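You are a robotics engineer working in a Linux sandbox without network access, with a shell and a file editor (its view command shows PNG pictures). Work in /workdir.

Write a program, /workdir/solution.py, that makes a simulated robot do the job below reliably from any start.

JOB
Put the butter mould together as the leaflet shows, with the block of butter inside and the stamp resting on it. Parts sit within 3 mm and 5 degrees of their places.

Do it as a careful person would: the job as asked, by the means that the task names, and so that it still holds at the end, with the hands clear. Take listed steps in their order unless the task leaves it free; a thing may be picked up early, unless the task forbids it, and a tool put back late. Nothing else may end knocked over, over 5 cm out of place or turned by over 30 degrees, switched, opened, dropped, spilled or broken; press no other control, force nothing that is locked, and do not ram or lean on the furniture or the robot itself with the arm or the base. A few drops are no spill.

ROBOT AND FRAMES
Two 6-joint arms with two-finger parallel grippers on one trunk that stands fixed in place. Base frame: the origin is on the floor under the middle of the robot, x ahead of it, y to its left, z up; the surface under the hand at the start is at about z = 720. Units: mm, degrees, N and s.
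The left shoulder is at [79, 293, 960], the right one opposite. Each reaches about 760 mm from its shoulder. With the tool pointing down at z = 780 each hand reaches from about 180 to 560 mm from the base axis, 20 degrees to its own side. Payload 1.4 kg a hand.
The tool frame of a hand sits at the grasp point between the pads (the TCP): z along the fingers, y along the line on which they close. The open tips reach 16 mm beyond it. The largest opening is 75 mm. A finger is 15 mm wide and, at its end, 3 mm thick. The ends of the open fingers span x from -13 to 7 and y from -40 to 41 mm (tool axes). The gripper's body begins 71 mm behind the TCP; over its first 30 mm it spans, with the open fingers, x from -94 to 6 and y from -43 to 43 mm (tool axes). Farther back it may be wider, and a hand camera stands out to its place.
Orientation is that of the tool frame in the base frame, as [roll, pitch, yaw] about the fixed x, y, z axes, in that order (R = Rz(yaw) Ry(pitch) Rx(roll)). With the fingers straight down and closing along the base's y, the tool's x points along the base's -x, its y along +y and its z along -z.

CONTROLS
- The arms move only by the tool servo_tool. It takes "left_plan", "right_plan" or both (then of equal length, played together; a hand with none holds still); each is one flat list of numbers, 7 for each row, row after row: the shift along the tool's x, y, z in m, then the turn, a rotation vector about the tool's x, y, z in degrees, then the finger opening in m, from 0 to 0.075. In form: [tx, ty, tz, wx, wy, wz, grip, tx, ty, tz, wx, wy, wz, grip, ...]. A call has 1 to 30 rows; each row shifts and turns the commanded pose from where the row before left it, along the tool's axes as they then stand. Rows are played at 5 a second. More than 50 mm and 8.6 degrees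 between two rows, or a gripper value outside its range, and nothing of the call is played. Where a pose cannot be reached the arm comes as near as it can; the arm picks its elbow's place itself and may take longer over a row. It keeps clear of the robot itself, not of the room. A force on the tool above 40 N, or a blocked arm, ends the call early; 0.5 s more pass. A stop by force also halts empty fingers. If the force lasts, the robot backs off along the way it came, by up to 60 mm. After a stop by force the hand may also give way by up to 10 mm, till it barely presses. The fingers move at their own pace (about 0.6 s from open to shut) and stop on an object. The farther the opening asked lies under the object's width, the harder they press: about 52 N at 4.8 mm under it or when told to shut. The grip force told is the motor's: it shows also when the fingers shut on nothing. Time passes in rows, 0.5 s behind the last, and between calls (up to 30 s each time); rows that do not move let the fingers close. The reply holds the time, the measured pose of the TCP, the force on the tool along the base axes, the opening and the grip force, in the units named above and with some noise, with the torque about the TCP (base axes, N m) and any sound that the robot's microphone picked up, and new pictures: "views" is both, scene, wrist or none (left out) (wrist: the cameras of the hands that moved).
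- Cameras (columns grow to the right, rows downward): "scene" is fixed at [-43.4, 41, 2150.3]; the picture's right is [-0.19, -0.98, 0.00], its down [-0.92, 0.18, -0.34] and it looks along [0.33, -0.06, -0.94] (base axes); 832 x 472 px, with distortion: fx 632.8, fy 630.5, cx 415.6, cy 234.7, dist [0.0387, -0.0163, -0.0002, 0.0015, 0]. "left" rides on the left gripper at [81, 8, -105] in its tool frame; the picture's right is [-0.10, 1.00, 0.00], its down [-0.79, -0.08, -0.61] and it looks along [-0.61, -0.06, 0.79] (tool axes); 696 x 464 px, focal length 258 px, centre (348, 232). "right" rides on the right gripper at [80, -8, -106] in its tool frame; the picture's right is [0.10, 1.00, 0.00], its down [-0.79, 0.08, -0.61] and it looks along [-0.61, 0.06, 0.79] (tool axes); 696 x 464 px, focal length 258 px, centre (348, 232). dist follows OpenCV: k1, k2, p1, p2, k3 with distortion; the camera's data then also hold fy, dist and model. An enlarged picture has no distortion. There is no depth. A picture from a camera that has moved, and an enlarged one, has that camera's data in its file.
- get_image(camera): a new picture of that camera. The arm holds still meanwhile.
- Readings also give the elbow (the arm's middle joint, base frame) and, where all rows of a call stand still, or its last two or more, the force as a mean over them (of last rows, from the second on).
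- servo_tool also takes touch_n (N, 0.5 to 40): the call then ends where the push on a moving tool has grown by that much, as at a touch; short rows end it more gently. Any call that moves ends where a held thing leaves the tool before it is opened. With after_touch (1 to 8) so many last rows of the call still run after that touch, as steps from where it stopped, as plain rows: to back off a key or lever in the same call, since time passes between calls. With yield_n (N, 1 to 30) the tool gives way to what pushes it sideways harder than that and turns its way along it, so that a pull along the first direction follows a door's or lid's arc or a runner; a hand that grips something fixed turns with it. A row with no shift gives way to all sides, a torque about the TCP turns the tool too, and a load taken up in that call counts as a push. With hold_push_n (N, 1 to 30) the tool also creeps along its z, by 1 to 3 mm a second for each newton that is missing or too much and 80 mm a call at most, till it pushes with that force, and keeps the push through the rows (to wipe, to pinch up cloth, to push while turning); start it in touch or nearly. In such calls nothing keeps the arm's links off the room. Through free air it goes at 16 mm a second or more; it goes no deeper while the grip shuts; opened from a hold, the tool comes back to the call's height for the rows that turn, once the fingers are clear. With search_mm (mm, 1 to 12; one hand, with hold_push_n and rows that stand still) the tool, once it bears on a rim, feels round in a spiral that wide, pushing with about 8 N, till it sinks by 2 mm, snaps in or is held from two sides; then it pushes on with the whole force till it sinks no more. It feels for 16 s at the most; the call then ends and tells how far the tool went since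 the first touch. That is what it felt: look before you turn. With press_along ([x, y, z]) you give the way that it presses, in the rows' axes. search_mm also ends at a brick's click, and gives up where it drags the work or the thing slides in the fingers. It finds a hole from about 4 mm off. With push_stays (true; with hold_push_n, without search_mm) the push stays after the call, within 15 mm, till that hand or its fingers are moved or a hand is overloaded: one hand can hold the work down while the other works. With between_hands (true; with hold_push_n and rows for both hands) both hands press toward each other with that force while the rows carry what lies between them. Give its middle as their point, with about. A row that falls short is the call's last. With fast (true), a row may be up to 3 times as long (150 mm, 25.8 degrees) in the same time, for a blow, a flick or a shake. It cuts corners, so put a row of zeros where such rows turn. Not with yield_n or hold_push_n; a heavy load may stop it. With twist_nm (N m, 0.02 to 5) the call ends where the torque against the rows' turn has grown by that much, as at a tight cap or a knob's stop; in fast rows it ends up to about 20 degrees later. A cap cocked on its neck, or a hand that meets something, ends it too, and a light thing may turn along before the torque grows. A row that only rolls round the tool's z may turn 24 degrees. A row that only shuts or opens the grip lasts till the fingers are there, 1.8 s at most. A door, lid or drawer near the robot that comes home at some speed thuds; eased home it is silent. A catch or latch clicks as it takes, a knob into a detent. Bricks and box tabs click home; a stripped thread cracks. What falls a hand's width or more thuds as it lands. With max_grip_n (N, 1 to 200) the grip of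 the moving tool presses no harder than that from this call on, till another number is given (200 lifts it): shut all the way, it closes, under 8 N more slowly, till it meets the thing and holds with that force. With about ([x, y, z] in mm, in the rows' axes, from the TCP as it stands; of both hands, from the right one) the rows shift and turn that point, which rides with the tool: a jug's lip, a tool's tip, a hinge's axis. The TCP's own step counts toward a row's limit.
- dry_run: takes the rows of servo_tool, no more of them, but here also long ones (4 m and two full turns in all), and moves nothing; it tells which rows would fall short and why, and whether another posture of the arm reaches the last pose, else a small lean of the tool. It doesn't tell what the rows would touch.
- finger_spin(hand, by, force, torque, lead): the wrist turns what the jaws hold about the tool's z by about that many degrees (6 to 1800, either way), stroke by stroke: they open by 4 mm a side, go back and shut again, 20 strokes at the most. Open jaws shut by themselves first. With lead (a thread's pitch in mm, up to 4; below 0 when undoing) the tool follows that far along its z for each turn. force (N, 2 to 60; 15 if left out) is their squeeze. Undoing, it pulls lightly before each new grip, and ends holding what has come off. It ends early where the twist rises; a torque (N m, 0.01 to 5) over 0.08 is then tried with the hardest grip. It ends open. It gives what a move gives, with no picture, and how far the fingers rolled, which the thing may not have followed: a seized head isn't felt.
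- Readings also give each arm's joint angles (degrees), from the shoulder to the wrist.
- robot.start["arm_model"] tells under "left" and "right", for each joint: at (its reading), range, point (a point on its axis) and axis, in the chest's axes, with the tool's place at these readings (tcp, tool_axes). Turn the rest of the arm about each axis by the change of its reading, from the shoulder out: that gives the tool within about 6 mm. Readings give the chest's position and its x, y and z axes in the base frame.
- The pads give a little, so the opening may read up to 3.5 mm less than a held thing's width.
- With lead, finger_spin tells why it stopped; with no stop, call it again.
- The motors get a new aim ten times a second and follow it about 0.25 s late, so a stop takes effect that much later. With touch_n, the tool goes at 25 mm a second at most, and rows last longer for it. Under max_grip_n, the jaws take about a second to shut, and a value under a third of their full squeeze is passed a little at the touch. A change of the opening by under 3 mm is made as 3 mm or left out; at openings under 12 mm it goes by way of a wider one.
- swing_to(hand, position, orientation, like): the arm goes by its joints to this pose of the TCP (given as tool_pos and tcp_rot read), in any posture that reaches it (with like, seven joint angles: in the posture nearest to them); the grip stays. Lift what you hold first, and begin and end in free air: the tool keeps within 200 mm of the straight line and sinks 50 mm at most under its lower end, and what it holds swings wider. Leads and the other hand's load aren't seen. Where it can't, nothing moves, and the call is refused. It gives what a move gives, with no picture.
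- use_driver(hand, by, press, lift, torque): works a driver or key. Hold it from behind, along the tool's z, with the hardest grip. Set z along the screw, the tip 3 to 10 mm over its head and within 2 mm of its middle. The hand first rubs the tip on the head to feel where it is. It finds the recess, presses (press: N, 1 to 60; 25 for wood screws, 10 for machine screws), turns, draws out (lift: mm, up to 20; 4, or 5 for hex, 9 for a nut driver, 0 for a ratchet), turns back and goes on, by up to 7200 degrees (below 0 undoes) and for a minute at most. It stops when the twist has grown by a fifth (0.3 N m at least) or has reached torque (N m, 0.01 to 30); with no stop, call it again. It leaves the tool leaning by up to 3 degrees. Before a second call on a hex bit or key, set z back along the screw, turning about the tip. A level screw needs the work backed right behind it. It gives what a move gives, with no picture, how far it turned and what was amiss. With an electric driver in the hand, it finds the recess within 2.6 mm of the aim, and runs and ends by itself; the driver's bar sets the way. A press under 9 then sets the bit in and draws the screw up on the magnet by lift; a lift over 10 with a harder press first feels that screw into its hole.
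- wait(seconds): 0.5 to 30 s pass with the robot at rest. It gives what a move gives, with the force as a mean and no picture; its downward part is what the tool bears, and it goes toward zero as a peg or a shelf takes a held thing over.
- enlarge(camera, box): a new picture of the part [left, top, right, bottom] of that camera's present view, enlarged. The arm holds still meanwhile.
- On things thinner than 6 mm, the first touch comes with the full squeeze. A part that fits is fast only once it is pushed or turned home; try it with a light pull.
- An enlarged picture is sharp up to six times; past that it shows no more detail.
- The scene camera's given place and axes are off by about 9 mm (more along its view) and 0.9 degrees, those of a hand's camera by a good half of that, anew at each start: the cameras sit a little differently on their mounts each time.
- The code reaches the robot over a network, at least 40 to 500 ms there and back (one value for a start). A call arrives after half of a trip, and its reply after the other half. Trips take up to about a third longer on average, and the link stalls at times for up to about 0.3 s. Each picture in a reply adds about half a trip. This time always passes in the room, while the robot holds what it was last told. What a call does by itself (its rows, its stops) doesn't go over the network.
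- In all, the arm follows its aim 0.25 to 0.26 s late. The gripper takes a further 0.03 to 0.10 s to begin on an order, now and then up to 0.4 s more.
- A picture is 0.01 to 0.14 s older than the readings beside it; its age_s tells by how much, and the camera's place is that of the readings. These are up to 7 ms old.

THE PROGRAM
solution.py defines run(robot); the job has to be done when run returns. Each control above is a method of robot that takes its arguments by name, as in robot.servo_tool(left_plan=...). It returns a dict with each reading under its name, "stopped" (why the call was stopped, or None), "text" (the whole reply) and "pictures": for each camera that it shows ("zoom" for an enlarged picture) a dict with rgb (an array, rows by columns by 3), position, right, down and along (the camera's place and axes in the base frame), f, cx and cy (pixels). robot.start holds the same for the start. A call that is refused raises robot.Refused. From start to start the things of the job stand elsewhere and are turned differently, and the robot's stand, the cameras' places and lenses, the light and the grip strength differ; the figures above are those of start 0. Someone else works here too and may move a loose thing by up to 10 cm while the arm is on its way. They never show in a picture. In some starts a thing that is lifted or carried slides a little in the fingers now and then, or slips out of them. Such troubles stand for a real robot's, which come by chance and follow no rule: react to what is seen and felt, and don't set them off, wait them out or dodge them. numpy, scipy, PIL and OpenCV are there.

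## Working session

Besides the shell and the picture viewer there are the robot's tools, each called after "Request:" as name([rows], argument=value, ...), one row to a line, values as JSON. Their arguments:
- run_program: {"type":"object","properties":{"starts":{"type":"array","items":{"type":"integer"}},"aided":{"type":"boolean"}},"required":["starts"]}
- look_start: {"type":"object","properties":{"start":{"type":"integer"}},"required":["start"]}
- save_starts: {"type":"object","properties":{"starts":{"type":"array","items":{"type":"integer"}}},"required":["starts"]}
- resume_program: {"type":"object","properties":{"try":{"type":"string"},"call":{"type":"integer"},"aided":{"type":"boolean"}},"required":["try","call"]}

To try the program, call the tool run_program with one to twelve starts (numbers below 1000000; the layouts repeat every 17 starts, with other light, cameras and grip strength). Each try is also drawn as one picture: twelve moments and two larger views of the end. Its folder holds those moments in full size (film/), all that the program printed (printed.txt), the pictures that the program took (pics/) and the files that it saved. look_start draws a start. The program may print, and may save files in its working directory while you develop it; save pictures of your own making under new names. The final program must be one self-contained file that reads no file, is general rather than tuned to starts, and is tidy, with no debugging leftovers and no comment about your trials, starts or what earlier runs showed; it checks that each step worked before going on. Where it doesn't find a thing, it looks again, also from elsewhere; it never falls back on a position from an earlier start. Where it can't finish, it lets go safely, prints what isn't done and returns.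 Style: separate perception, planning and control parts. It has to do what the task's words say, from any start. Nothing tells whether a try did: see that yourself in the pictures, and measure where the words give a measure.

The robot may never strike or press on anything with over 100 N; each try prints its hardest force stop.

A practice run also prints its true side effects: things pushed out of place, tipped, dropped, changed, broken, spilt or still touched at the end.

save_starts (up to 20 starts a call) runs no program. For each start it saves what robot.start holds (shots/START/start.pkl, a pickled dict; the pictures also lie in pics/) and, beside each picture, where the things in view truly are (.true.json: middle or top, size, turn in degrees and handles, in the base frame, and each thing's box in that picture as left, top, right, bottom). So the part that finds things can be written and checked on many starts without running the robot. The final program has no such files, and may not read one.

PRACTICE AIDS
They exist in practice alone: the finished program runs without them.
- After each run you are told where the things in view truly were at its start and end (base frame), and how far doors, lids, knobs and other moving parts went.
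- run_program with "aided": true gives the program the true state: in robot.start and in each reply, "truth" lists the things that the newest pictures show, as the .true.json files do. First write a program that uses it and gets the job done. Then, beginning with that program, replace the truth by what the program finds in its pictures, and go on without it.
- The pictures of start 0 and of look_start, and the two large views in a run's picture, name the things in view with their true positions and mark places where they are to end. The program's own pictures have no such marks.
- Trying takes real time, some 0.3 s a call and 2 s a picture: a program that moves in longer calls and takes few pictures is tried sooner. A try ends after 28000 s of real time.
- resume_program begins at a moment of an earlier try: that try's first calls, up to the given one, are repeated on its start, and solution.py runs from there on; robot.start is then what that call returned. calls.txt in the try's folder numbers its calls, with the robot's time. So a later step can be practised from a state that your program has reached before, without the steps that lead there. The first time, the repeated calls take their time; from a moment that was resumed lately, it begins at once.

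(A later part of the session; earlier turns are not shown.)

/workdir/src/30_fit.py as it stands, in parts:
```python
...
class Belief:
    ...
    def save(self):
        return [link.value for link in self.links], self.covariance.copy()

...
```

Request:
run_program(starts=[2012,2013,2014,2015,2016,2017,2018,2019,2020,2021,2022,2023])

```text
start 2012: the program ran to its end; ended at 722 s after 423 calls; force stops 0; side effects: none; picture: runs/078_start2012/film.png
truly, at the start (base frame, mm): butter mould base middle [443.0, 58.0, 731.0], turned 149.0 degrees; grooved side board middle [688.0, 313.0, 763.0], turned -77.0 degrees; dark end board middle [321.0, 254.0, 758.0], turned -93.0 degrees; grooved side board middle [610.0, 295.0, 763.0], turned -77.0 degrees; dark end board middle [325.0, 314.0, 758.0], turned -93.0 degrees; mould hoop middle [344.0, -379.0, 728.0], turned -69.0 degrees; block of cold butter middle [590.0, -128.0, 743.0], turned 140.0 degrees; butter stamp middle [550.0, -258.0, 749.0], turned 62.0 degrees; short board rack middle [323.0, 284.0, 732.0], turned -3.0 degrees; butter slab middle [349.0, -198.0, 725.0], turned -93.0 degrees; long board rack middle [649.0, 304.0, 732.0], turned -77.0 degrees
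truly, at the end (base frame, mm): butter mould base middle [439.0, 59.0, 731.0], turned 149.0 degrees; grooved side board middle [456.0, 88.0, 767.0], turned -31.0 degrees; dark end board middle [482.0, 32.0, 772.0], turned -31.0 degrees; grooved side board middle [421.0, 31.0, 767.0], turned 149.0 degrees; dark end board middle [393.0, 86.0, 772.0], turned -31.0 degrees; mould hoop middle [438.0, 60.0, 794.0], turned -31.0 degrees; block of cold butter middle [438.0, 60.0, 765.0], turned 149.0 degrees; butter stamp middle [438.0, 60.0, 817.0], turned 149.0 degrees; short board rack middle [323.0, 284.0, 732.0], turned -3.0 degrees; butter slab middle [349.0, -198.0, 725.0], turned -93.0 degrees; long board rack middle [642.0, 305.0, 732.0], turned -76.0 degrees
The mould is put together.

start 2013: the program ran to its end; ended at 736 s after 404 calls; force stops 0; side effects: none; picture: runs/078_start2013/film.png
truly, at the start (base frame, mm): butter mould base middle [468.0, 63.0, 731.0], turned -171.0 degrees; grooved side board middle [651.0, 295.0, 763.0], turned -89.0 degrees; dark end board middle [477.0, 329.0, 758.0], turned -79.0 degrees; grooved side board middle [571.0, 294.0, 763.0], turned -89.0 degrees; dark end board middle [466.0, 388.0, 758.0], turned -79.0 degrees; mould hoop middle [585.0, -289.0, 728.0], turned 155.0 degrees; block of cold butter middle [531.0, -152.0, 743.0], turned -11.0 degrees; butter stamp middle [366.0, -318.0, 749.0], turned -63.0 degrees; short board rack middle [471.0, 358.0, 732.0], turned 11.0 degrees; butter slab middle [381.0, -160.0, 725.0], turned -89.0 degrees; long board rack middle [611.0, 294.0, 732.0], turned -89.0 degrees
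truly, at the end (base frame, mm): butter mould base middle [444.0, 26.0, 731.0], turned -176.0 degrees; grooved side board middle [445.0, -8.0, 767.0], turned -176.0 degrees; dark end board middle [495.0, 29.0, 772.0], turned -176.0 degrees; grooved side board middle [441.0, 59.0, 767.0], turned 4.0 degrees; dark end board middle [391.0, 22.0, 772.0], turned -176.0 degrees; mould hoop middle [443.0, 26.0, 794.0], turned -176.0 degrees; block of cold butter middle [444.0, 26.0, 765.0], turned 4.0 degrees; butter stamp middle [445.0, 27.0, 817.0], turned 4.0 degrees; short board rack middle [471.0, 358.0, 732.0], turned 11.0 degrees; butter slab middle [381.0, -160.0, 725.0], turned -89.0 degrees; long board rack middle [600.0, 302.0, 732.0], turned -88.0 degrees
The mould is put together.

start 2014: the program ran to its end; ended at 987 s after 457 calls; force stops 0; side effects: none; picture: runs/078_start2014/film.png
truly, at the start (base frame, mm): butter mould base middle [520.0, -124.0, 731.0], turned -4.0 degrees; grooved side board middle [676.0, 82.0, 763.0], turned -95.0 degrees; dark end board middle [442.0, 158.0, 758.0], turned -121.0 degrees; grooved side board middle [596.0, 89.0, 763.0], turned -95.0 degrees; dark end board middle [473.0, 210.0, 758.0], turned -121.0 degrees; mould hoop middle [586.0, -418.0, 728.0], turned 45.0 degrees; block of cold butter middle [340.0, -141.0, 743.0], turned -116.0 degrees; butter stamp middle [350.0, -525.0, 749.0], turned -88.0 degrees; short board rack middle [458.0, 184.0, 732.0], turned -31.0 degrees; butter slab middle [378.0, -327.0, 725.0], turned -94.0 degrees; long board rack middle [636.0, 86.0, 732.0], turned -95.0 degrees
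truly, at the end (base frame, mm): butter mould base middle [519.0, -125.0, 731.0], turned -3.0 degrees; grooved side board middle [520.0, -91.0, 767.0], turned -3.0 degrees; dark end board middle [570.0, -128.0, 772.0], turned -3.0 degrees; grooved side board middle [517.0, -158.0, 767.0], turned 177.0 degrees; dark end board middle [466.0, -122.0, 772.0], turned 177.0 degrees; mould hoop middle [518.0, -124.0, 794.0], turned 177.0 degrees; block of cold butter middle [519.0, -125.0, 765.0], turned 177.0 degrees; butter stamp middle [518.0, -125.0, 817.0], turned -3.0 degrees; butter slab middle [378.0, -327.0, 725.0], turned -94.0 degrees; short board rack middle [458.0, 184.0, 732.0], turned -31.0 degrees
Planning anew: the fingers did not close on the long rack
The mould is put together.

start 2015: the program ran to its end; ended at 833 s after 458 calls; force stops 0; side effects: none; picture: runs/078_start2015/film.png
truly, at the start (base frame, mm): butter mould base middle [534.0, -118.0, 731.0], turned -110.0 degrees; grooved side board middle [551.0, 132.0, 763.0], turned -101.0 degrees; dark end board middle [332.0, 141.0, 758.0], turned -76.0 degrees; grooved side board middle [472.0, 147.0, 763.0], turned -101.0 degrees; dark end board middle [318.0, 199.0, 758.0], turned -76.0 degrees; mould hoop middle [548.0, -475.0, 728.0], turned 31.0 degrees; block of cold butter middle [298.0, -286.0, 749.0], turned -85.0 degrees; butter stamp middle [364.0, -500.0, 749.0], turned 52.0 degrees; butter slab middle [368.0, -358.0, 725.0], turned -94.0 degrees; short board rack middle [325.0, 170.0, 732.0], turned 14.0 degrees
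truly, at the end (base frame, mm): butter mould base middle [394.0, -53.0, 731.0], turned -120.0 degrees; grooved side board middle [423.0, -70.0, 767.0], turned -120.0 degrees; dark end board middle [368.0, -99.0, 772.0], turned -120.0 degrees; grooved side board middle [365.0, -37.0, 767.0], turned 60.0 degrees; dark end board middle [421.0, -8.0, 772.0], turned -120.0 degrees; mould hoop middle [394.0, -54.0, 794.0], turned 60.0 degrees; block of cold butter middle [394.0, -53.0, 765.0], turned 60.0 degrees; butter stamp middle [394.0, -52.0, 817.0], turned -120.0 degrees; butter slab middle [368.0, -358.0, 725.0], turned -94.0 degrees; short board rack middle [325.0, 170.0, 732.0], turned 14.0 degrees; long board rack middle [507.0, 140.0, 732.0], turned -99.0 degrees
Planning anew: the side board lies otherwise than thought
Planning anew: the side board left the fingers
The mould is put together.

start 2016: the program ran to its end; ended at 779 s after 469 calls; force stops 0; side effects: none; picture: runs/078_start2016/film.png
truly, at the start (base frame, mm): butter mould base middle [456.0, 2.0, 731.0], turned -119.0 degrees; grooved side board middle [535.0, 302.0, 763.0], turned -85.0 degrees; dark end board middle [351.0, 225.0, 758.0], turned -82.0 degrees; grooved side board middle [455.0, 296.0, 763.0], turned -85.0 degrees; dark end board middle [343.0, 284.0, 758.0], turned -82.0 degrees; mould hoop middle [490.0, -351.0, 728.0], turned 87.0 degrees; block of cold butter middle [346.0, -190.0, 753.0], turned 8.0 degrees; butter stamp middle [300.0, -522.0, 749.0], turned -165.0 degrees; butter slab middle [337.0, -236.0, 725.0], turned -89.0 degrees; short board rack middle [347.0, 255.0, 732.0], turned 8.0 degrees; long board rack middle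 [495.0, 299.0, 732.0], turned -85.0 degrees
truly, at the end (base frame, mm): butter mould base middle [455.0, 3.0, 731.0], turned -118.0 degrees; grooved side board middle [425.0, 18.0, 767.0], turned 62.0 degrees; dark end board middle [430.0, -44.0, 772.0], turned -119.0 degrees; grooved side board middle [484.0, -14.0, 767.0], turned -118.0 degrees; dark end board middle [480.0, 48.0, 772.0], turned -118.0 degrees; mould hoop middle [455.0, 2.0, 794.0], turned 62.0 degrees; block of cold butter middle [454.0, 3.0, 765.0], turned 62.0 degrees; butter stamp middle [455.0, 3.0, 817.0], turned 62.0 degrees; short board rack middle [347.0, 256.0, 732.0], turned 8.0 degrees; butter slab middle [337.0, -236.0, 725.0], turned -89.0 degrees; long board rack middle [495.0, 299.0, 732.0], turned -85.0 degrees
Planning anew: the stamp left the fingers
The mould is put together.

start 2017: the program ran to its end; ended at 853 s after 444 calls; force stops 0; side effects: none; picture: runs/078_start2017/film.png
truly, at the start (base frame, mm): butter mould base middle [530.0, -120.0, 731.0], turned -121.0 degrees; grooved side board middle [691.0, 196.0, 763.0], turned -68.0 degrees; dark end board middle [497.0, 141.0, 758.0], turned -91.0 degrees; grooved side board middle [617.0, 165.0, 763.0], turned -68.0 degrees; dark end board middle [498.0, 201.0, 758.0], turned -91.0 degrees; mould hoop middle [605.0, -445.0, 728.0], turned -83.0 degrees; block of cold butter middle [358.0, -274.0, 743.0], turned 87.0 degrees; butter stamp middle [475.0, -516.0, 749.0], turned -91.0 degrees; butter slab middle [444.0, -338.0, 725.0], turned -92.0 degrees; short board rack middle [498.0, 171.0, 732.0], turned -1.0 degrees
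truly, at the end (base frame, mm): butter mould base middle [455.0, -84.0, 731.0], turned -110.0 degrees; grooved side board middle [424.0, -73.0, 767.0], turned 70.0 degrees; dark end board middle [436.0, -133.0, 772.0], turned -110.0 degrees; grooved side board middle [486.0, -96.0, 767.0], turned -110.0 degrees; dark end board middle [472.0, -36.0, 772.0], turned -110.0 degrees; mould hoop middle [455.0, -84.0, 794.0], turned -110.0 degrees; block of cold butter middle [454.0, -84.0, 765.0], turned -110.0 degrees; butter stamp middle [454.0, -83.0, 817.0], turned -110.0 degrees; butter slab middle [444.0, -338.0, 725.0], turned -92.0 degrees; short board rack middle [498.0, 173.0, 732.0], turned -2.0 degrees
The mould is put together.

start 2018: the program ran to its end; ended at 788 s after 461 calls; force stops 0; side effects: none; picture: runs/078_start2018/film.png
truly, at the start (base frame, mm): butter mould base middle [511.0, -216.0, 731.0], turned 89.0 degrees; grooved side board middle [538.0, 210.0, 763.0], turned -101.0 degrees; dark end board middle [317.0, 173.0, 758.0], turned -58.0 degrees; grooved side board middle [460.0, 226.0, 763.0], turned -101.0 degrees; dark end board middle [285.0, 224.0, 758.0], turned -58.0 degrees; mould hoop middle [502.0, -475.0, 728.0], turned 33.0 degrees; block of cold butter middle [261.0, -68.0, 743.0], turned -81.0 degrees; butter stamp middle [286.0, -512.0, 749.0], turned -78.0 degrees; short board rack middle [301.0, 198.0, 732.0], turned 32.0 degrees; long board rack middle [499.0, 218.0, 732.0], turned -101.0 degrees; butter slab middle [283.0, -234.0, 725.0], turned -96.0 degrees
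truly, at the end (base frame, mm): butter mould base middle [438.0, -76.0, 731.0], turned 93.0 degrees; grooved side board middle [405.0, -79.0, 767.0], turned 93.0 degrees; dark end board middle [442.0, -129.0, 772.0], turned -87.0 degrees; grooved side board middle [472.0, -75.0, 767.0], turned -87.0 degrees; dark end board middle [436.0, -25.0, 772.0], turned -87.0 degrees; mould hoop middle [438.0, -77.0, 794.0], turned 93.0 degrees; block of cold butter middle [440.0, -76.0, 765.0], turned -87.0 degrees; butter stamp middle [439.0, -76.0, 817.0], turned 92.0 degrees; butter slab middle [283.0, -234.0, 725.0], turned -96.0 degrees; short board rack middle [301.0, 199.0, 732.0], turned 32.0 degrees; long board rack middle [499.0, 218.0, 732.0], turned -101.0 degrees
Planning anew: the fingers did not get down to the base
Planning anew: the side board lies otherwise than thought
Planning anew: the stamp left the fingers
Planning anew: the stamp left the fingers
The mould is put together.

start 2019: the program ran to its end; ended at 799 s after 442 calls; force stops 0; side effects: none; picture: runs/078_start2019/film.png
truly, at the start (base frame, mm): butter mould base middle [529.0, -204.0, 731.0], turned -48.0 degrees; grooved side board middle [761.0, -21.0, 763.0], turned -162.0 degrees; dark end board middle [549.0, 64.0, 758.0], turned -148.0 degrees; grooved side board middle [736.0, 55.0, 763.0], turned -162.0 degrees; dark end board middle [600.0, 96.0, 758.0], turned -148.0 degrees; mould hoop middle [352.0, -561.0, 728.0], turned -72.0 degrees; block of cold butter middle [297.0, -120.0, 743.0], turned 67.0 degrees; butter stamp middle [392.0, -395.0, 749.0], turned -153.0 degrees; butter slab middle [271.0, -273.0, 725.0], turned -130.0 degrees
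truly, at the end (base frame, mm): butter mould base middle [441.0, -116.0, 731.0], turned -91.0 degrees; grooved side board middle [474.0, -115.0, 767.0], turned -91.0 degrees; dark end board middle [441.0, -63.0, 772.0], turned -90.0 degrees; grooved side board middle [407.0, -115.0, 767.0], turned 89.0 degrees; dark end board middle [439.0, -167.0, 772.0], turned -91.0 degrees; mould hoop middle [440.0, -115.0, 794.0], turned -91.0 degrees; block of cold butter middle [440.0, -116.0, 765.0], turned 89.0 degrees; butter stamp middle [440.0, -114.0, 817.0], turned 90.0 degrees; butter slab middle [271.0, -273.0, 725.0], turned -130.0 degrees
The mould is put together.

start 2020: the program ran to its end; ended at 1639 s after 766 calls; force stops 0; side effects: none; picture: runs/078_start2020/film.png
truly, at the start (base frame, mm): butter mould base middle [575.0, -62.0, 731.0], turned 54.0 degrees; grooved side board middle [592.0, 186.0, 763.0], turned -110.0 degrees; dark end board middle [395.0, 101.0, 758.0], turned -79.0 degrees; grooved side board middle [517.0, 214.0, 763.0], turned -110.0 degrees; dark end board middle [384.0, 160.0, 758.0], turned -79.0 degrees; mould hoop middle [594.0, -323.0, 728.0], turned 180.0 degrees; block of cold butter middle [392.0, -40.0, 743.0], turned 65.0 degrees; butter stamp middle [503.0, -532.0, 749.0], turned 71.0 degrees; short board rack middle [389.0, 131.0, 732.0], turned 11.0 degrees; long board rack middle [555.0, 200.0, 732.0], turned -110.0 degrees; butter slab middle [400.0, -303.0, 725.0], turned -91.0 degrees
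truly, at the end (base frame, mm): butter mould base middle [529.0, -114.0, 731.0], turned 99.0 degrees; grooved side board middle [495.0, -120.0, 767.0], turned 99.0 degrees; dark end board middle [520.0, -64.0, 772.0], turned -81.0 degrees; grooved side board middle [562.0, -110.0, 767.0], turned -81.0 degrees; dark end board middle [536.0, -167.0, 772.0], turned -81.0 degrees; mould hoop middle [529.0, -115.0, 794.0], turned -81.0 degrees; block of cold butter middle [528.0, -115.0, 765.0], turned -81.0 degrees; butter stamp middle [529.0, -116.0, 817.0], turned 99.0 degrees; butter slab middle [400.0, -303.0, 725.0], turned -91.0 degrees; short board rack middle [390.0, 125.0, 732.0], turned 13.0 degrees; long board rack middle [558.0, 199.0, 732.0], turned -110.0 degrees
Planning anew: the side board left the fingers
Planning anew: the side board left the fingers
Planning anew: the side board is not where it was
Planning anew: the side board is not where it was
Planning anew: the side board left the fingers
The mould is put together.

start 2021: the program ran to its end; ended at 692 s after 414 calls; force stops 0; side effects: none; picture: runs/078_start2021/film.png
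truly, at the start (base frame, mm): butter mould base middle [498.0, -54.0, 731.0], turned 150.0 degrees; grooved side board middle [554.0, 213.0, 763.0], turned -85.0 degrees; dark end board middle [392.0, 172.0, 758.0], turned -62.0 degrees; grooved side board middle [474.0, 206.0, 763.0], turned -85.0 degrees; dark end board middle [363.0, 225.0, 758.0], turned -62.0 degrees; mould hoop middle [614.0, -381.0, 728.0], turned -151.0 degrees; block of cold butter middle [439.0, -275.0, 750.0], turned 71.0 degrees; butter stamp middle [432.0, -431.0, 749.0], turned -18.0 degrees; butter slab middle [370.0, -298.0, 725.0], turned -86.0 degrees; short board rack middle [377.0, 198.0, 732.0], turned 28.0 degrees; long board rack middle [514.0, 210.0, 732.0], turned -85.0 degrees
truly, at the end (base frame, mm): butter mould base middle [498.0, -52.0, 731.0], turned 150.0 degrees; grooved side board middle [480.0, -81.0, 767.0], turned 149.0 degrees; dark end board middle [452.0, -26.0, 772.0], turned -31.0 degrees; grooved side board middle [514.0, -23.0, 767.0], turned -31.0 degrees; dark end board middle [542.0, -79.0, 772.0], turned -31.0 degrees; mould hoop middle [498.0, -52.0, 794.0], turned -31.0 degrees; block of cold butter middle [497.0, -52.0, 765.0], turned -30.0 degrees; butter stamp middle [498.0, -52.0, 817.0], turned -31.0 degrees; butter slab middle [370.0, -298.0, 725.0], turned -86.0 degrees; short board rack middle [378.0, 198.0, 732.0], turned 28.0 degrees; long board rack middle [517.0, 211.0, 732.0], turned -86.0 degrees
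Planning anew: the stamp left the fingers
The mould is put together.

start 2022: the program ran to its end; ended at 768 s after 462 calls; force stops 0; side effects: none; picture: runs/078_start2022/film.png
truly, at the start (base frame, mm): butter mould base middle [493.0, -63.0, 731.0], turned -30.0 degrees; grooved side board middle [589.0, 154.0, 763.0], turned -111.0 degrees; dark end board middle [410.0, 160.0, 758.0], turned -74.0 degrees; grooved side board middle [514.0, 183.0, 763.0], turned -111.0 degrees; dark end board middle [394.0, 218.0, 758.0], turned -74.0 degrees; mould hoop middle [674.0, -479.0, 728.0], turned -130.0 degrees; block of cold butter middle [475.0, -350.0, 750.0], turned -94.0 degrees; butter stamp middle [346.0, -473.0, 749.0], turned 97.0 degrees; butter slab middle [407.0, -323.0, 725.0], turned -83.0 degrees; short board rack middle [402.0, 189.0, 732.0], turned 16.0 degrees; long board rack middle [551.0, 168.0, 732.0], turned -111.0 degrees
truly, at the end (base frame, mm): butter mould base middle [492.0, -62.0, 731.0], turned -30.0 degrees; grooved side board middle [476.0, -92.0, 767.0], turned 150.0 degrees; dark end board middle [447.0, -37.0, 772.0], turned -30.0 degrees; grooved side board middle [509.0, -33.0, 767.0], turned -30.0 degrees; dark end board middle [538.0, -89.0, 772.0], turned -30.0 degrees; mould hoop middle [493.0, -63.0, 794.0], turned -30.0 degrees; block of cold butter middle [492.0, -61.0, 765.0], turned -30.0 degrees; butter stamp middle [492.0, -62.0, 817.0], turned 151.0 degrees; butter slab middle [407.0, -323.0, 725.0], turned -83.0 degrees; short board rack middle [401.0, 193.0, 732.0], turned 17.0 degrees; long board rack middle [548.0, 170.0, 732.0], turned -112.0 degrees
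Planning anew: the side board lies otherwise than thought
Planning anew: the stamp is not where it was
Planning anew: the butter is not in its seat
The mould is put together.

start 2023: the program ran to its end; ended at 543 s after 340 calls; force stops 0; side effects: none; picture: runs/078_start2023/film.png
truly, at the start (base frame, mm): butter mould base middle [416.0, -8.0, 731.0], turned -6.0 degrees; grooved side board middle [656.0, 289.0, 763.0], turned -67.0 degrees; dark end board middle [369.0, 131.0, 758.0], turned -116.0 degrees; grooved side board middle [582.0, 258.0, 763.0], turned -67.0 degrees; dark end board middle [395.0, 185.0, 758.0], turned -116.0 degrees; mould hoop middle [563.0, -204.0, 728.0], turned -105.0 degrees; block of cold butter middle [334.0, -241.0, 753.0], turned 93.0 degrees; butter stamp middle [504.0, -473.0, 749.0], turned 121.0 degrees; butter slab middle [358.0, -213.0, 725.0], turned -100.0 degrees; short board rack middle [382.0, 158.0, 732.0], turned -26.0 degrees
truly, at the end (base frame, mm): butter mould base middle [416.0, -7.0, 731.0], turned -7.0 degrees; grooved side board middle [419.0, 26.0, 767.0], turned -7.0 degrees; dark end board middle [467.0, -12.0, 772.0], turned 173.0 degrees; grooved side board middle [412.0, -40.0, 767.0], turned 173.0 degrees; dark end board middle [363.0, 0.0, 772.0], turned 173.0 degrees; mould hoop middle [416.0, -7.0, 794.0], turned -7.0 degrees; block of cold butter middle [415.0, -6.0, 765.0], turned 173.0 degrees; butter stamp middle [415.0, -6.0, 817.0], turned 174.0 degrees; butter slab middle [358.0, -213.0, 725.0], turned -100.0 degrees; short board rack middle [383.0, 159.0, 732.0], turned -27.0 degrees; long board rack middle [621.0, 274.0, 732.0], turned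 -67.0 degrees
The mould is put together.
```

```bash
cd /workdir && cat dev/score.py; ls runs/078_start2020; python3 dev/score.py <<'EOF'
2012 439 59 149 456 88 767 -31 421 31 767 149 482 32 772 -31 393 86 772 -31 438 60 794 -31 438 60 765 149 438 60 817 149
2013 444 26 -176 445 -8 767 -176 441 59 767 4 495 29 772 -176 391 22 772 -176 443 26 794 -176 444 26 765 4 445 27 817 4
2014 519 -125 -3 520 -91 767 -3 517 -158 767 177 570 -128 772 -3 466 -122 772 177 518 -124 794 177 519 -125 765 177 518 -125 817 -3
2015 394 -53 -120 423 -70 767 -120 365 -37 767 60 368 -99 772 -120 421 -8 772 -120 394 -54 794 60 394 -53 765 60 394 -52 817 -120
2016 455 3 -118 425 18 767 62 484 -14 767 -118 430 -44 772 -119 480 48 772 -118 455 2 794 62 454 3 765 62 455 3 817 62
2017 455 -84 -110 424 -73 767 70 486 -96 767 -110 436 -133 772 -110 472 -36 772 -110 455 -84 794 -110 454 -84 765 -110 454 -83 817 -110
2018 438 -76 93 405 -79 767 93 472 -75 767 -87 442 -129 772 -87 436 -25 772 -87 438 -77 794 93 440 -76 765 -87 439 -76 817 92
2019 441 -116 -91 474 -115 767 -91 407 -115 767 89 441 -63 772 -90 439 -167 772 -91 440 -115 794 -91 440 -116 765 89 440 -114 817 90
2020 529 -114 99 495 -120 767 99 562 -110 767 -81 520 -64 772 -81 536 -167 772 -81 529 -115 794 -81 528 -115 765 -81 529 -116 817 99
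2021 498 -52 150 480 -81 767 149 514 -23 767 -31 452 -26 772 -31 542 -79 772 -31 498 -52 794 -31 497 -52 765 -30 498 -52 817 -31
2022 492 -62 -30 476 -92 767 150 509 -33 767 -30 447 -37 772 -30 538 -89 772 -30 493 -63 794 -30 492 -61 765 -30 492 -62 817 151
2023 416 -7 -7 419 26 767 -7 412 -40 767 173 467 -12 772 173 363 0 772 173 416 -7 794 -7 415 -6 765 173 415 -6 817 174
EOF
```

```text
"""lines: start  base(x y yaw)  S S E E H Bu St (x y z yaw each)"""
import sys,numpy as np
for l in sys.stdin:
    v=list(map(float,l.split()))
    if not v: continue
    b,a=np.array(v[1:3]),np.radians(v[3]); P=np.array(v[4:]).reshape(7,4); R=np.array([[np.cos(a),np.sin(a)],[-np.sin(a),np.cos(a)]])
    q=(P[:,:2]-b)@R.T; want=np.array([(0,33.5)]*2+[(52,0)]*2+[(0,0)]*3); dz=P[:,2]-(767,767,772,772,794,765,817)
    d=np.hypot(np.linalg.norm(np.abs(q)-want,axis=1),dz); t=np.abs((P[:,3]-v[3]+90)%180-90)
    facing=all(abs((P[i,3]-v[3]-(0 if q[i,1]>0 else 180)+180)%360-180)<10 for i in (0,1))
    print(int(v[0]),np.round(d,1),'turn',t.max(),'grooves in',facing,'OK' if d.max()<3 and t.max()<5 and facing else 'CHECK')
calls.txt
film
film.png
pics
printed.txt
solution.py
2012 [0.4 1.  1.6 1.4 1.4 1.4 1.4] turn 0.0 grooves in True OK
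2013 [1.5 0.8 1.1 1.2 1.  0.  1.4] turn 0.0 grooves in True OK
2014 [0.9 0.5 1.  1.1 1.4 0.  1. ] turn 0.0 grooves in True OK
2015 [0.3 0.8 1.  1.  1.  0.  1. ] turn 0.0 grooves in True OK
2016 [0.8 1.4 1.2 1.1 1.  1.  0. ] turn 1.0 grooves in True OK
2017 [0.7 0.7 1.2 1.2 0.  1.  1.4] turn 0.0 grooves in True OK
2018 [1.3 0.9 1.7 1.2 1.  2.  1. ] turn 1.0 grooves in True OK
2019 [1.7 0.7 1.4 1.5 1.4 1.  2.2] turn 1.0 grooves in True OK
2020 [1.2 1.2 1.6 2.  1.  1.4 2. ] turn 0.0 grooves in True OK
2021 [1.3 0.8 1.  1.4 0.  1.  0. ] turn 1.0 grooves in True OK
2022 [1.2 0.3 1.  1.4 1.4 1.  0. ] turn 1.0 grooves in True OK
2023 [1.1 0.3 1.5 1.5 0.  1.4 1.4] turn 1.0 grooves in True OK
```

View /workdir/runs/078_start2020/film.png

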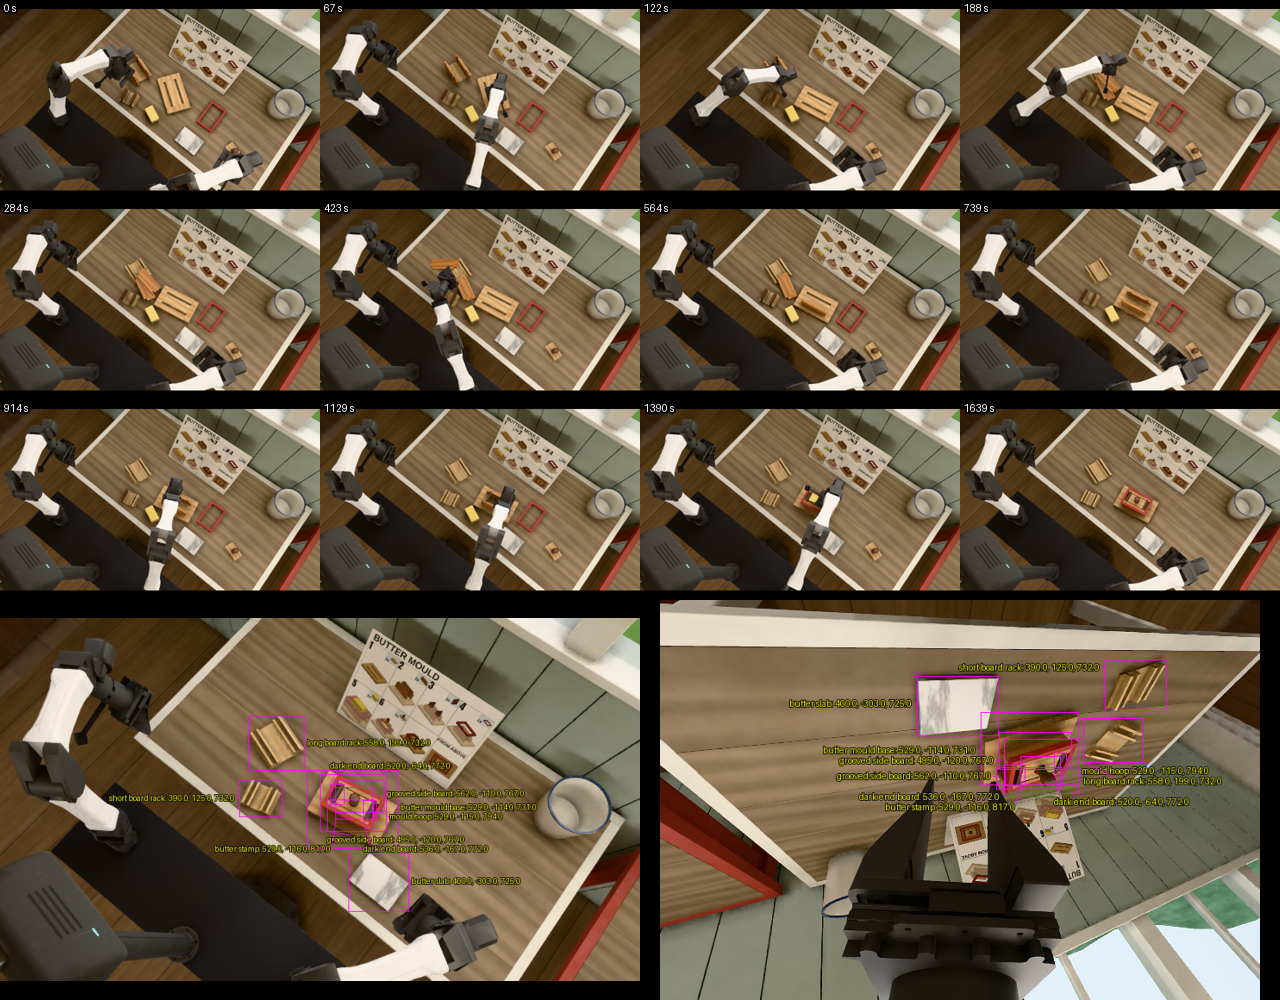

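View /workdir/runs/078_start2014/film.png

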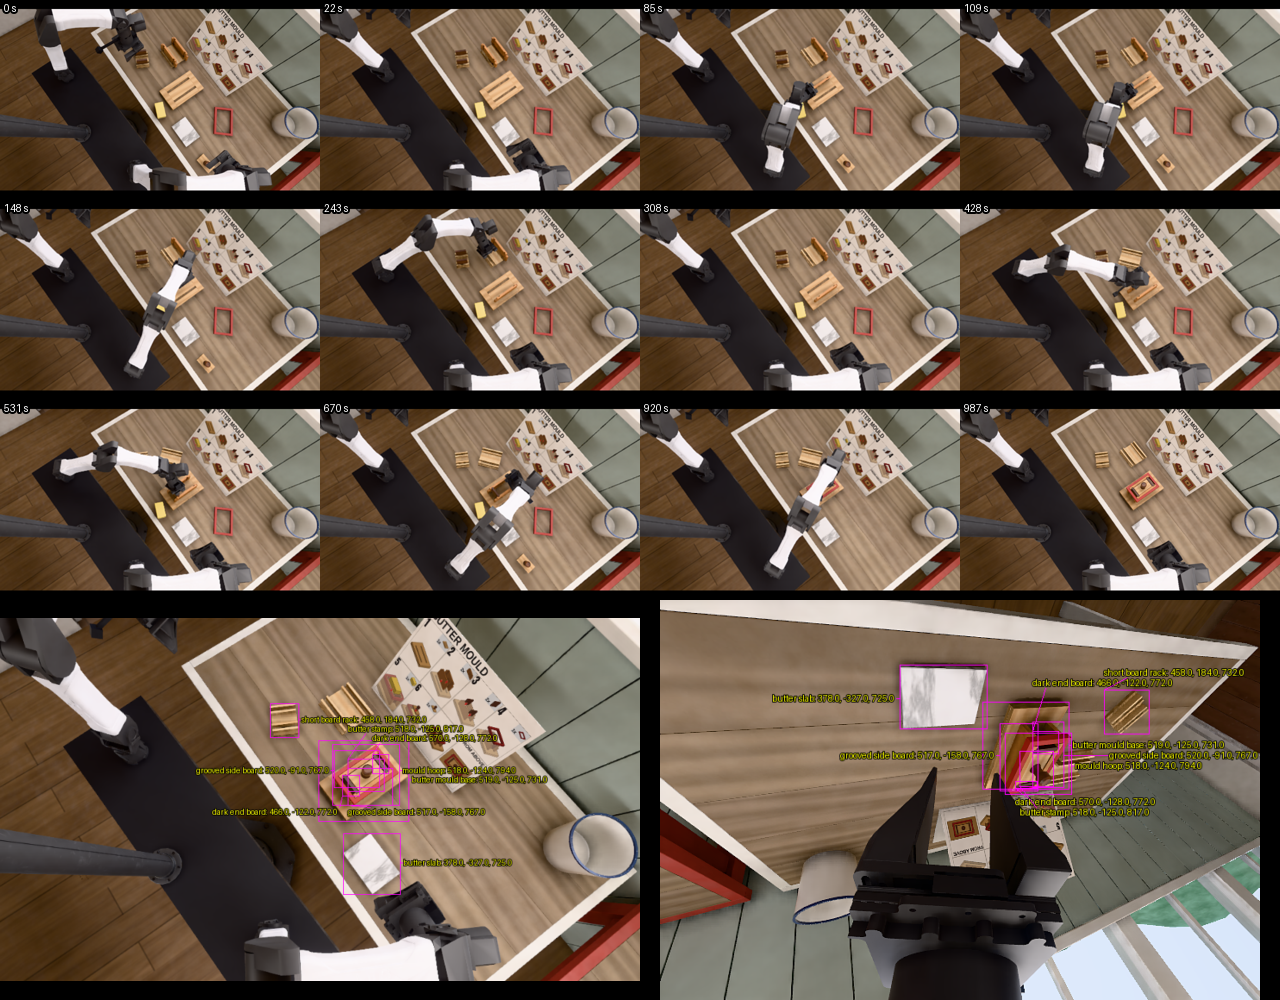

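```bash
cd /workdir && cmp solution.py runs/078_start2023/solution.py && echo "same as tested" && cp solution.py dev/final_078.py && rm -rf dev/src_078 && cp -r src dev/src_078
grep -nE "^(import|from) " solution.py
echo "--- file access / truth / debug"; grep -nE "open\(|pickle|imwrite|imread|np\.load|np\.save|truth|\.true|sleep|TODO|XXX|debug|breakpoint" solution.py
echo "--- trial words"; grep -niE "trial|earlier run|practice|start [0-9]|layout|tuned|seen in|showed" solution.py
echo "--- comments"; grep -nE "^\s*#" solution.py | head -60
sed -n 1,40p solution.py; ls runs/078_start2014/film
```

```text
same as tested
9:import collections
10:import dataclasses
11:import functools
12:import itertools
13:import math
15:import cv2
16:import numpy as np
17:from scipy.spatial import ConvexHull
18:from scipy.spatial.transform import Rotation
--- file access / truth / debug
2267:    def _open(self, hand, opening, force):
2416:        self._open(hand, release_opening(hand.width + 2), thing.kind.force)
--- trial words
1442:        family, found, trials = self.family(thing), (thing.freedom, self.belief.save()), []
1457:            trials.append((np.mean(supports) + favour, np.mean(sorted(supports)[-2:]), thing.freedom, self.belief.save()))
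1458:        _, support, thing.freedom, state = max(trials, key=lambda trial: trial[0])
1486:        prior, trials = self.belief.save(), []
1489:            trials.append((rating, source, freedom, self.belief.save()))
1494:        for rating, source, thing.freedom, state in sorted(trials, key=lambda trial: -trial[0])[:2]:
--- comments
21:# ----------------------------------------------------------------------------
22:# Geometry
23:# ----------------------------------------------------------------------------
133:# ----------------------------------------------------------------------------
134:# Models of the robot and of the parts
135:# ----------------------------------------------------------------------------
279:# A finger in the tool's frame, from its tip back: z, the x of its back edge, and its thickness.
365:# Each material's colours from full light to deep shade, where the table looks like TABLE_COLOUR, and their scatter.
418:                                # offsets and pushes count outward and upward
574:# ----------------------------------------------------------------------------
575:# Perception
576:# ----------------------------------------------------------------------------
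755:        # The samples of one edge share its error, so each counts for less the more there are.
1094:# How freely a thing can shift (mm) and turn (degrees) where it is.
1182:    # What is where
1287:    # Pictures
1379:    # Searching
1545:# ----------------------------------------------------------------------------
1546:# Planning
1547:# ----------------------------------------------------------------------------
1549:# An idle arm waits at its post, from where its camera watches the work. From the lookouts it searches.
1621:# The ways in which one hand can hold a thing: the tool's pose on it before and after the fingers shut.
1623:# A thing's move by one hand to a seat (in the base's frame) or else to a place; unless held, it is shoved. The place is
1624:# on the table, or in the air if the other hand's carry is the sequel.
1627:# A held part's pose, one of its points, and the force with which that is to push; pose and force in the base's frame.
1741:    # Holding
1801:    # Into the mould
1840:    # From hand to hand
1876:    # Onto the table
1941:    # Shoving
1988:    # What comes next
2058:# ----------------------------------------------------------------------------
2059:# Control
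2060:# ----------------------------------------------------------------------------
2207:    # Moving
2284:    # Looking
2344:    # Taking and letting go
2423:    # Putting down
2540:# ----------------------------------------------------------------------------
2541:# The job
2542:# ----------------------------------------------------------------------------
"""Puts the butter mould together in the leaflet's order: side boards, end boards, hoop, butter, stamp.

Perception finds the things by their colours and fits their edges to the pictures. One estimate holds the things, the
cameras and the errors of the arms' joints together, so a hand is placed by what is seen and not by its readings.
Planning chooses the next carry, the hand, the grasp and the way there. Control drives the arms and checks each step.
When a step goes wrong, the job looks again and plans anew. Units are mm, degrees and N; a pose is a 4 x 4 matrix.
"""

import collections
import dataclasses
import functools
import itertools
import math

import cv2
import numpy as np
from scipy.spatial import ConvexHull
from scipy.spatial.transform import Rotation


# ----------------------------------------------------------------------------
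# Geometry
# ----------------------------------------------------------------------------

def in_batches(function, items, size=1000):
    """A function's values for a long array, worked out a piece at a time to spare memory."""
    return np.concatenate([function(items[first:first + size]) for first in range(0, max(len(items), 1), size)])


def pose(rotation=np.eye(3), position=(0, 0, 0)):
    """A 4 x 4 rigid transform, or an array of them."""
    matrix = np.zeros(np.broadcast_shapes(np.shape(rotation)[:-2], np.shape(position)[:-1]) + (4, 4))
    matrix[..., :3, :3], matrix[..., :3, 3], matrix[..., 3, 3] = rotation, position, 1
    return matrix


def shift(x=0.0, y=0.0, z=0.0):
    return pose(position=np.stack(np.broadcast_arrays(x, y, z), axis=-1))


00_0s.png
01_22s.png
02_85s.png
03_109s.png
04_148s.png
05_243s.png
06_308s.png
07_428s.png
08_531s.png
09_670s.png
10_920s.png
11_987s.png
```

```bash
cd /workdir && python3 - <<'EOF'
import glob
from PIL import Image
rows=[]
for s in (2014,2017,2019):
    f=sorted(glob.glob(f'runs/078_start{s}/film/*'))
    print(s,[x.split('/')[-1] for x in f])
    rows.append((f[0],f[11] if len(f)>11 else f[-1]))
ims=[[Image.open(p).convert('RGB') for p in r] for r in rows]
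w,h=ims[0][0].size
o=Image.new('RGB',(2*w,3*h))
for i,r in enumerate(ims):
    for j,im in enumerate(r): o.paste(im.resize((w,h)),(j*w,i*h))
o.save('/tmp/first_last.png'); print(o.size)
EOF
```

```text
2014 ['00_0s.png', '01_22s.png', '02_85s.png', '03_109s.png', '04_148s.png', '05_243s.png', '06_308s.png', '07_428s.png', '08_531s.png', '09_670s.png', '10_920s.png', '11_987s.png']
2017 ['00_0s.png', '01_19s.png', '02_71s.png', '03_124s.png', '04_156s.png', '05_230s.png', '06_293s.png', '07_364s.png', '08_456s.png', '09_570s.png', '10_711s.png', '11_853s.png']
2019 ['00_0s.png', '01_22s.png', '02_64s.png', '03_90s.png', '04_139s.png', '05_206s.png', '06_274s.png', '07_342s.png', '08_430s.png', '09_531s.png', '10_659s.png', '11_799s.png']
(1280, 1200)
```

View /tmp/first_last.png

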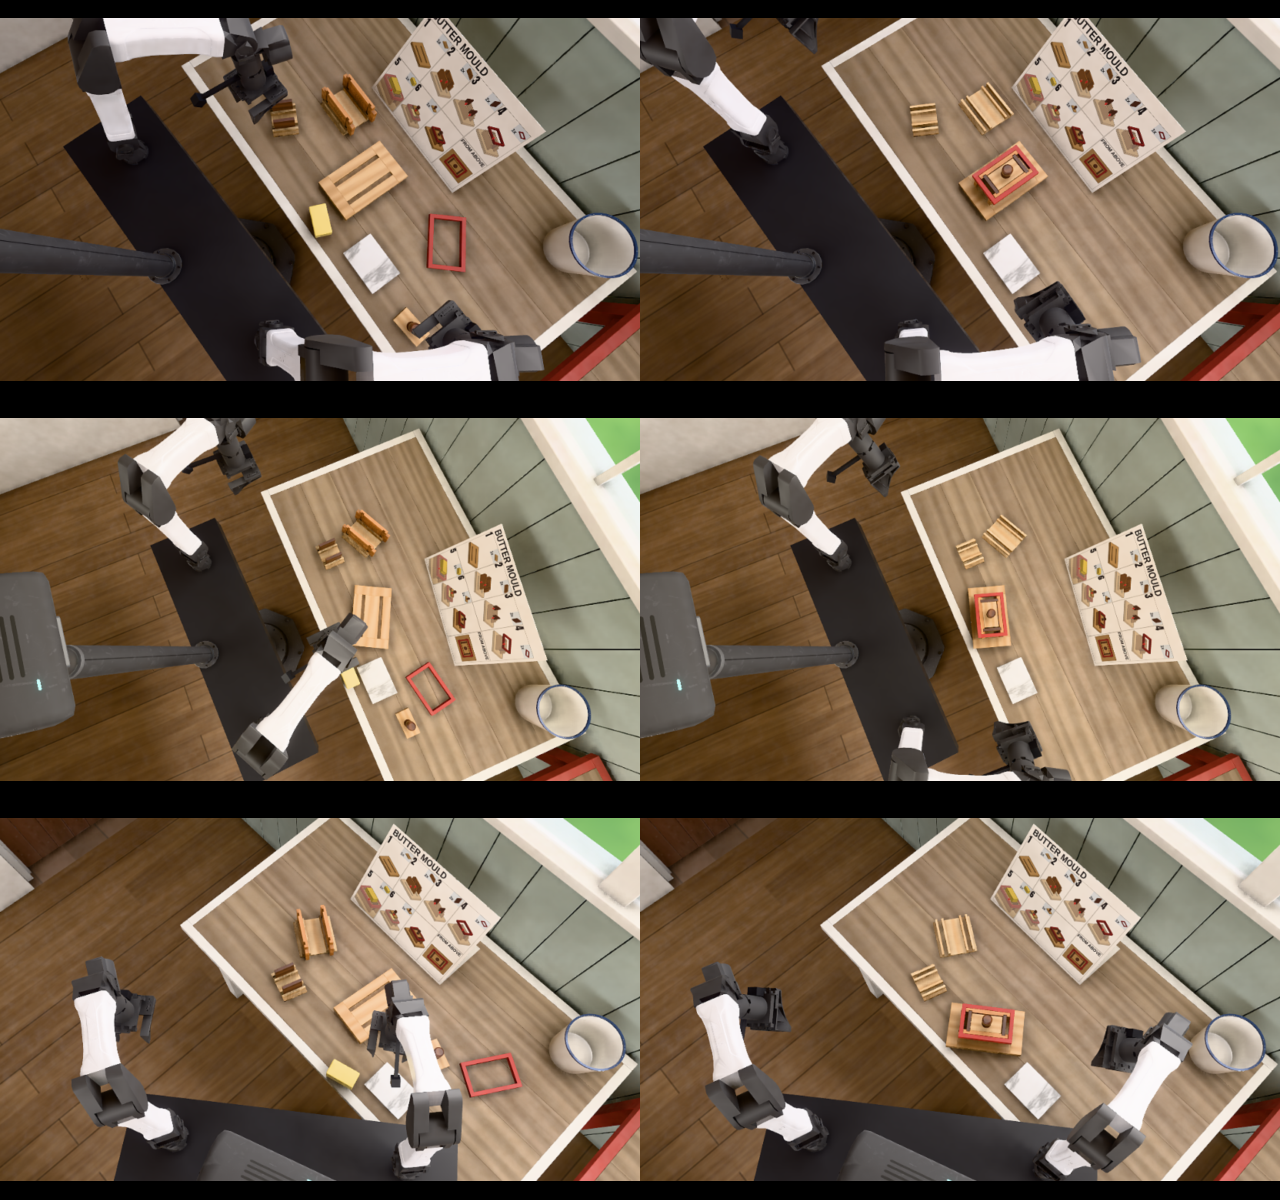

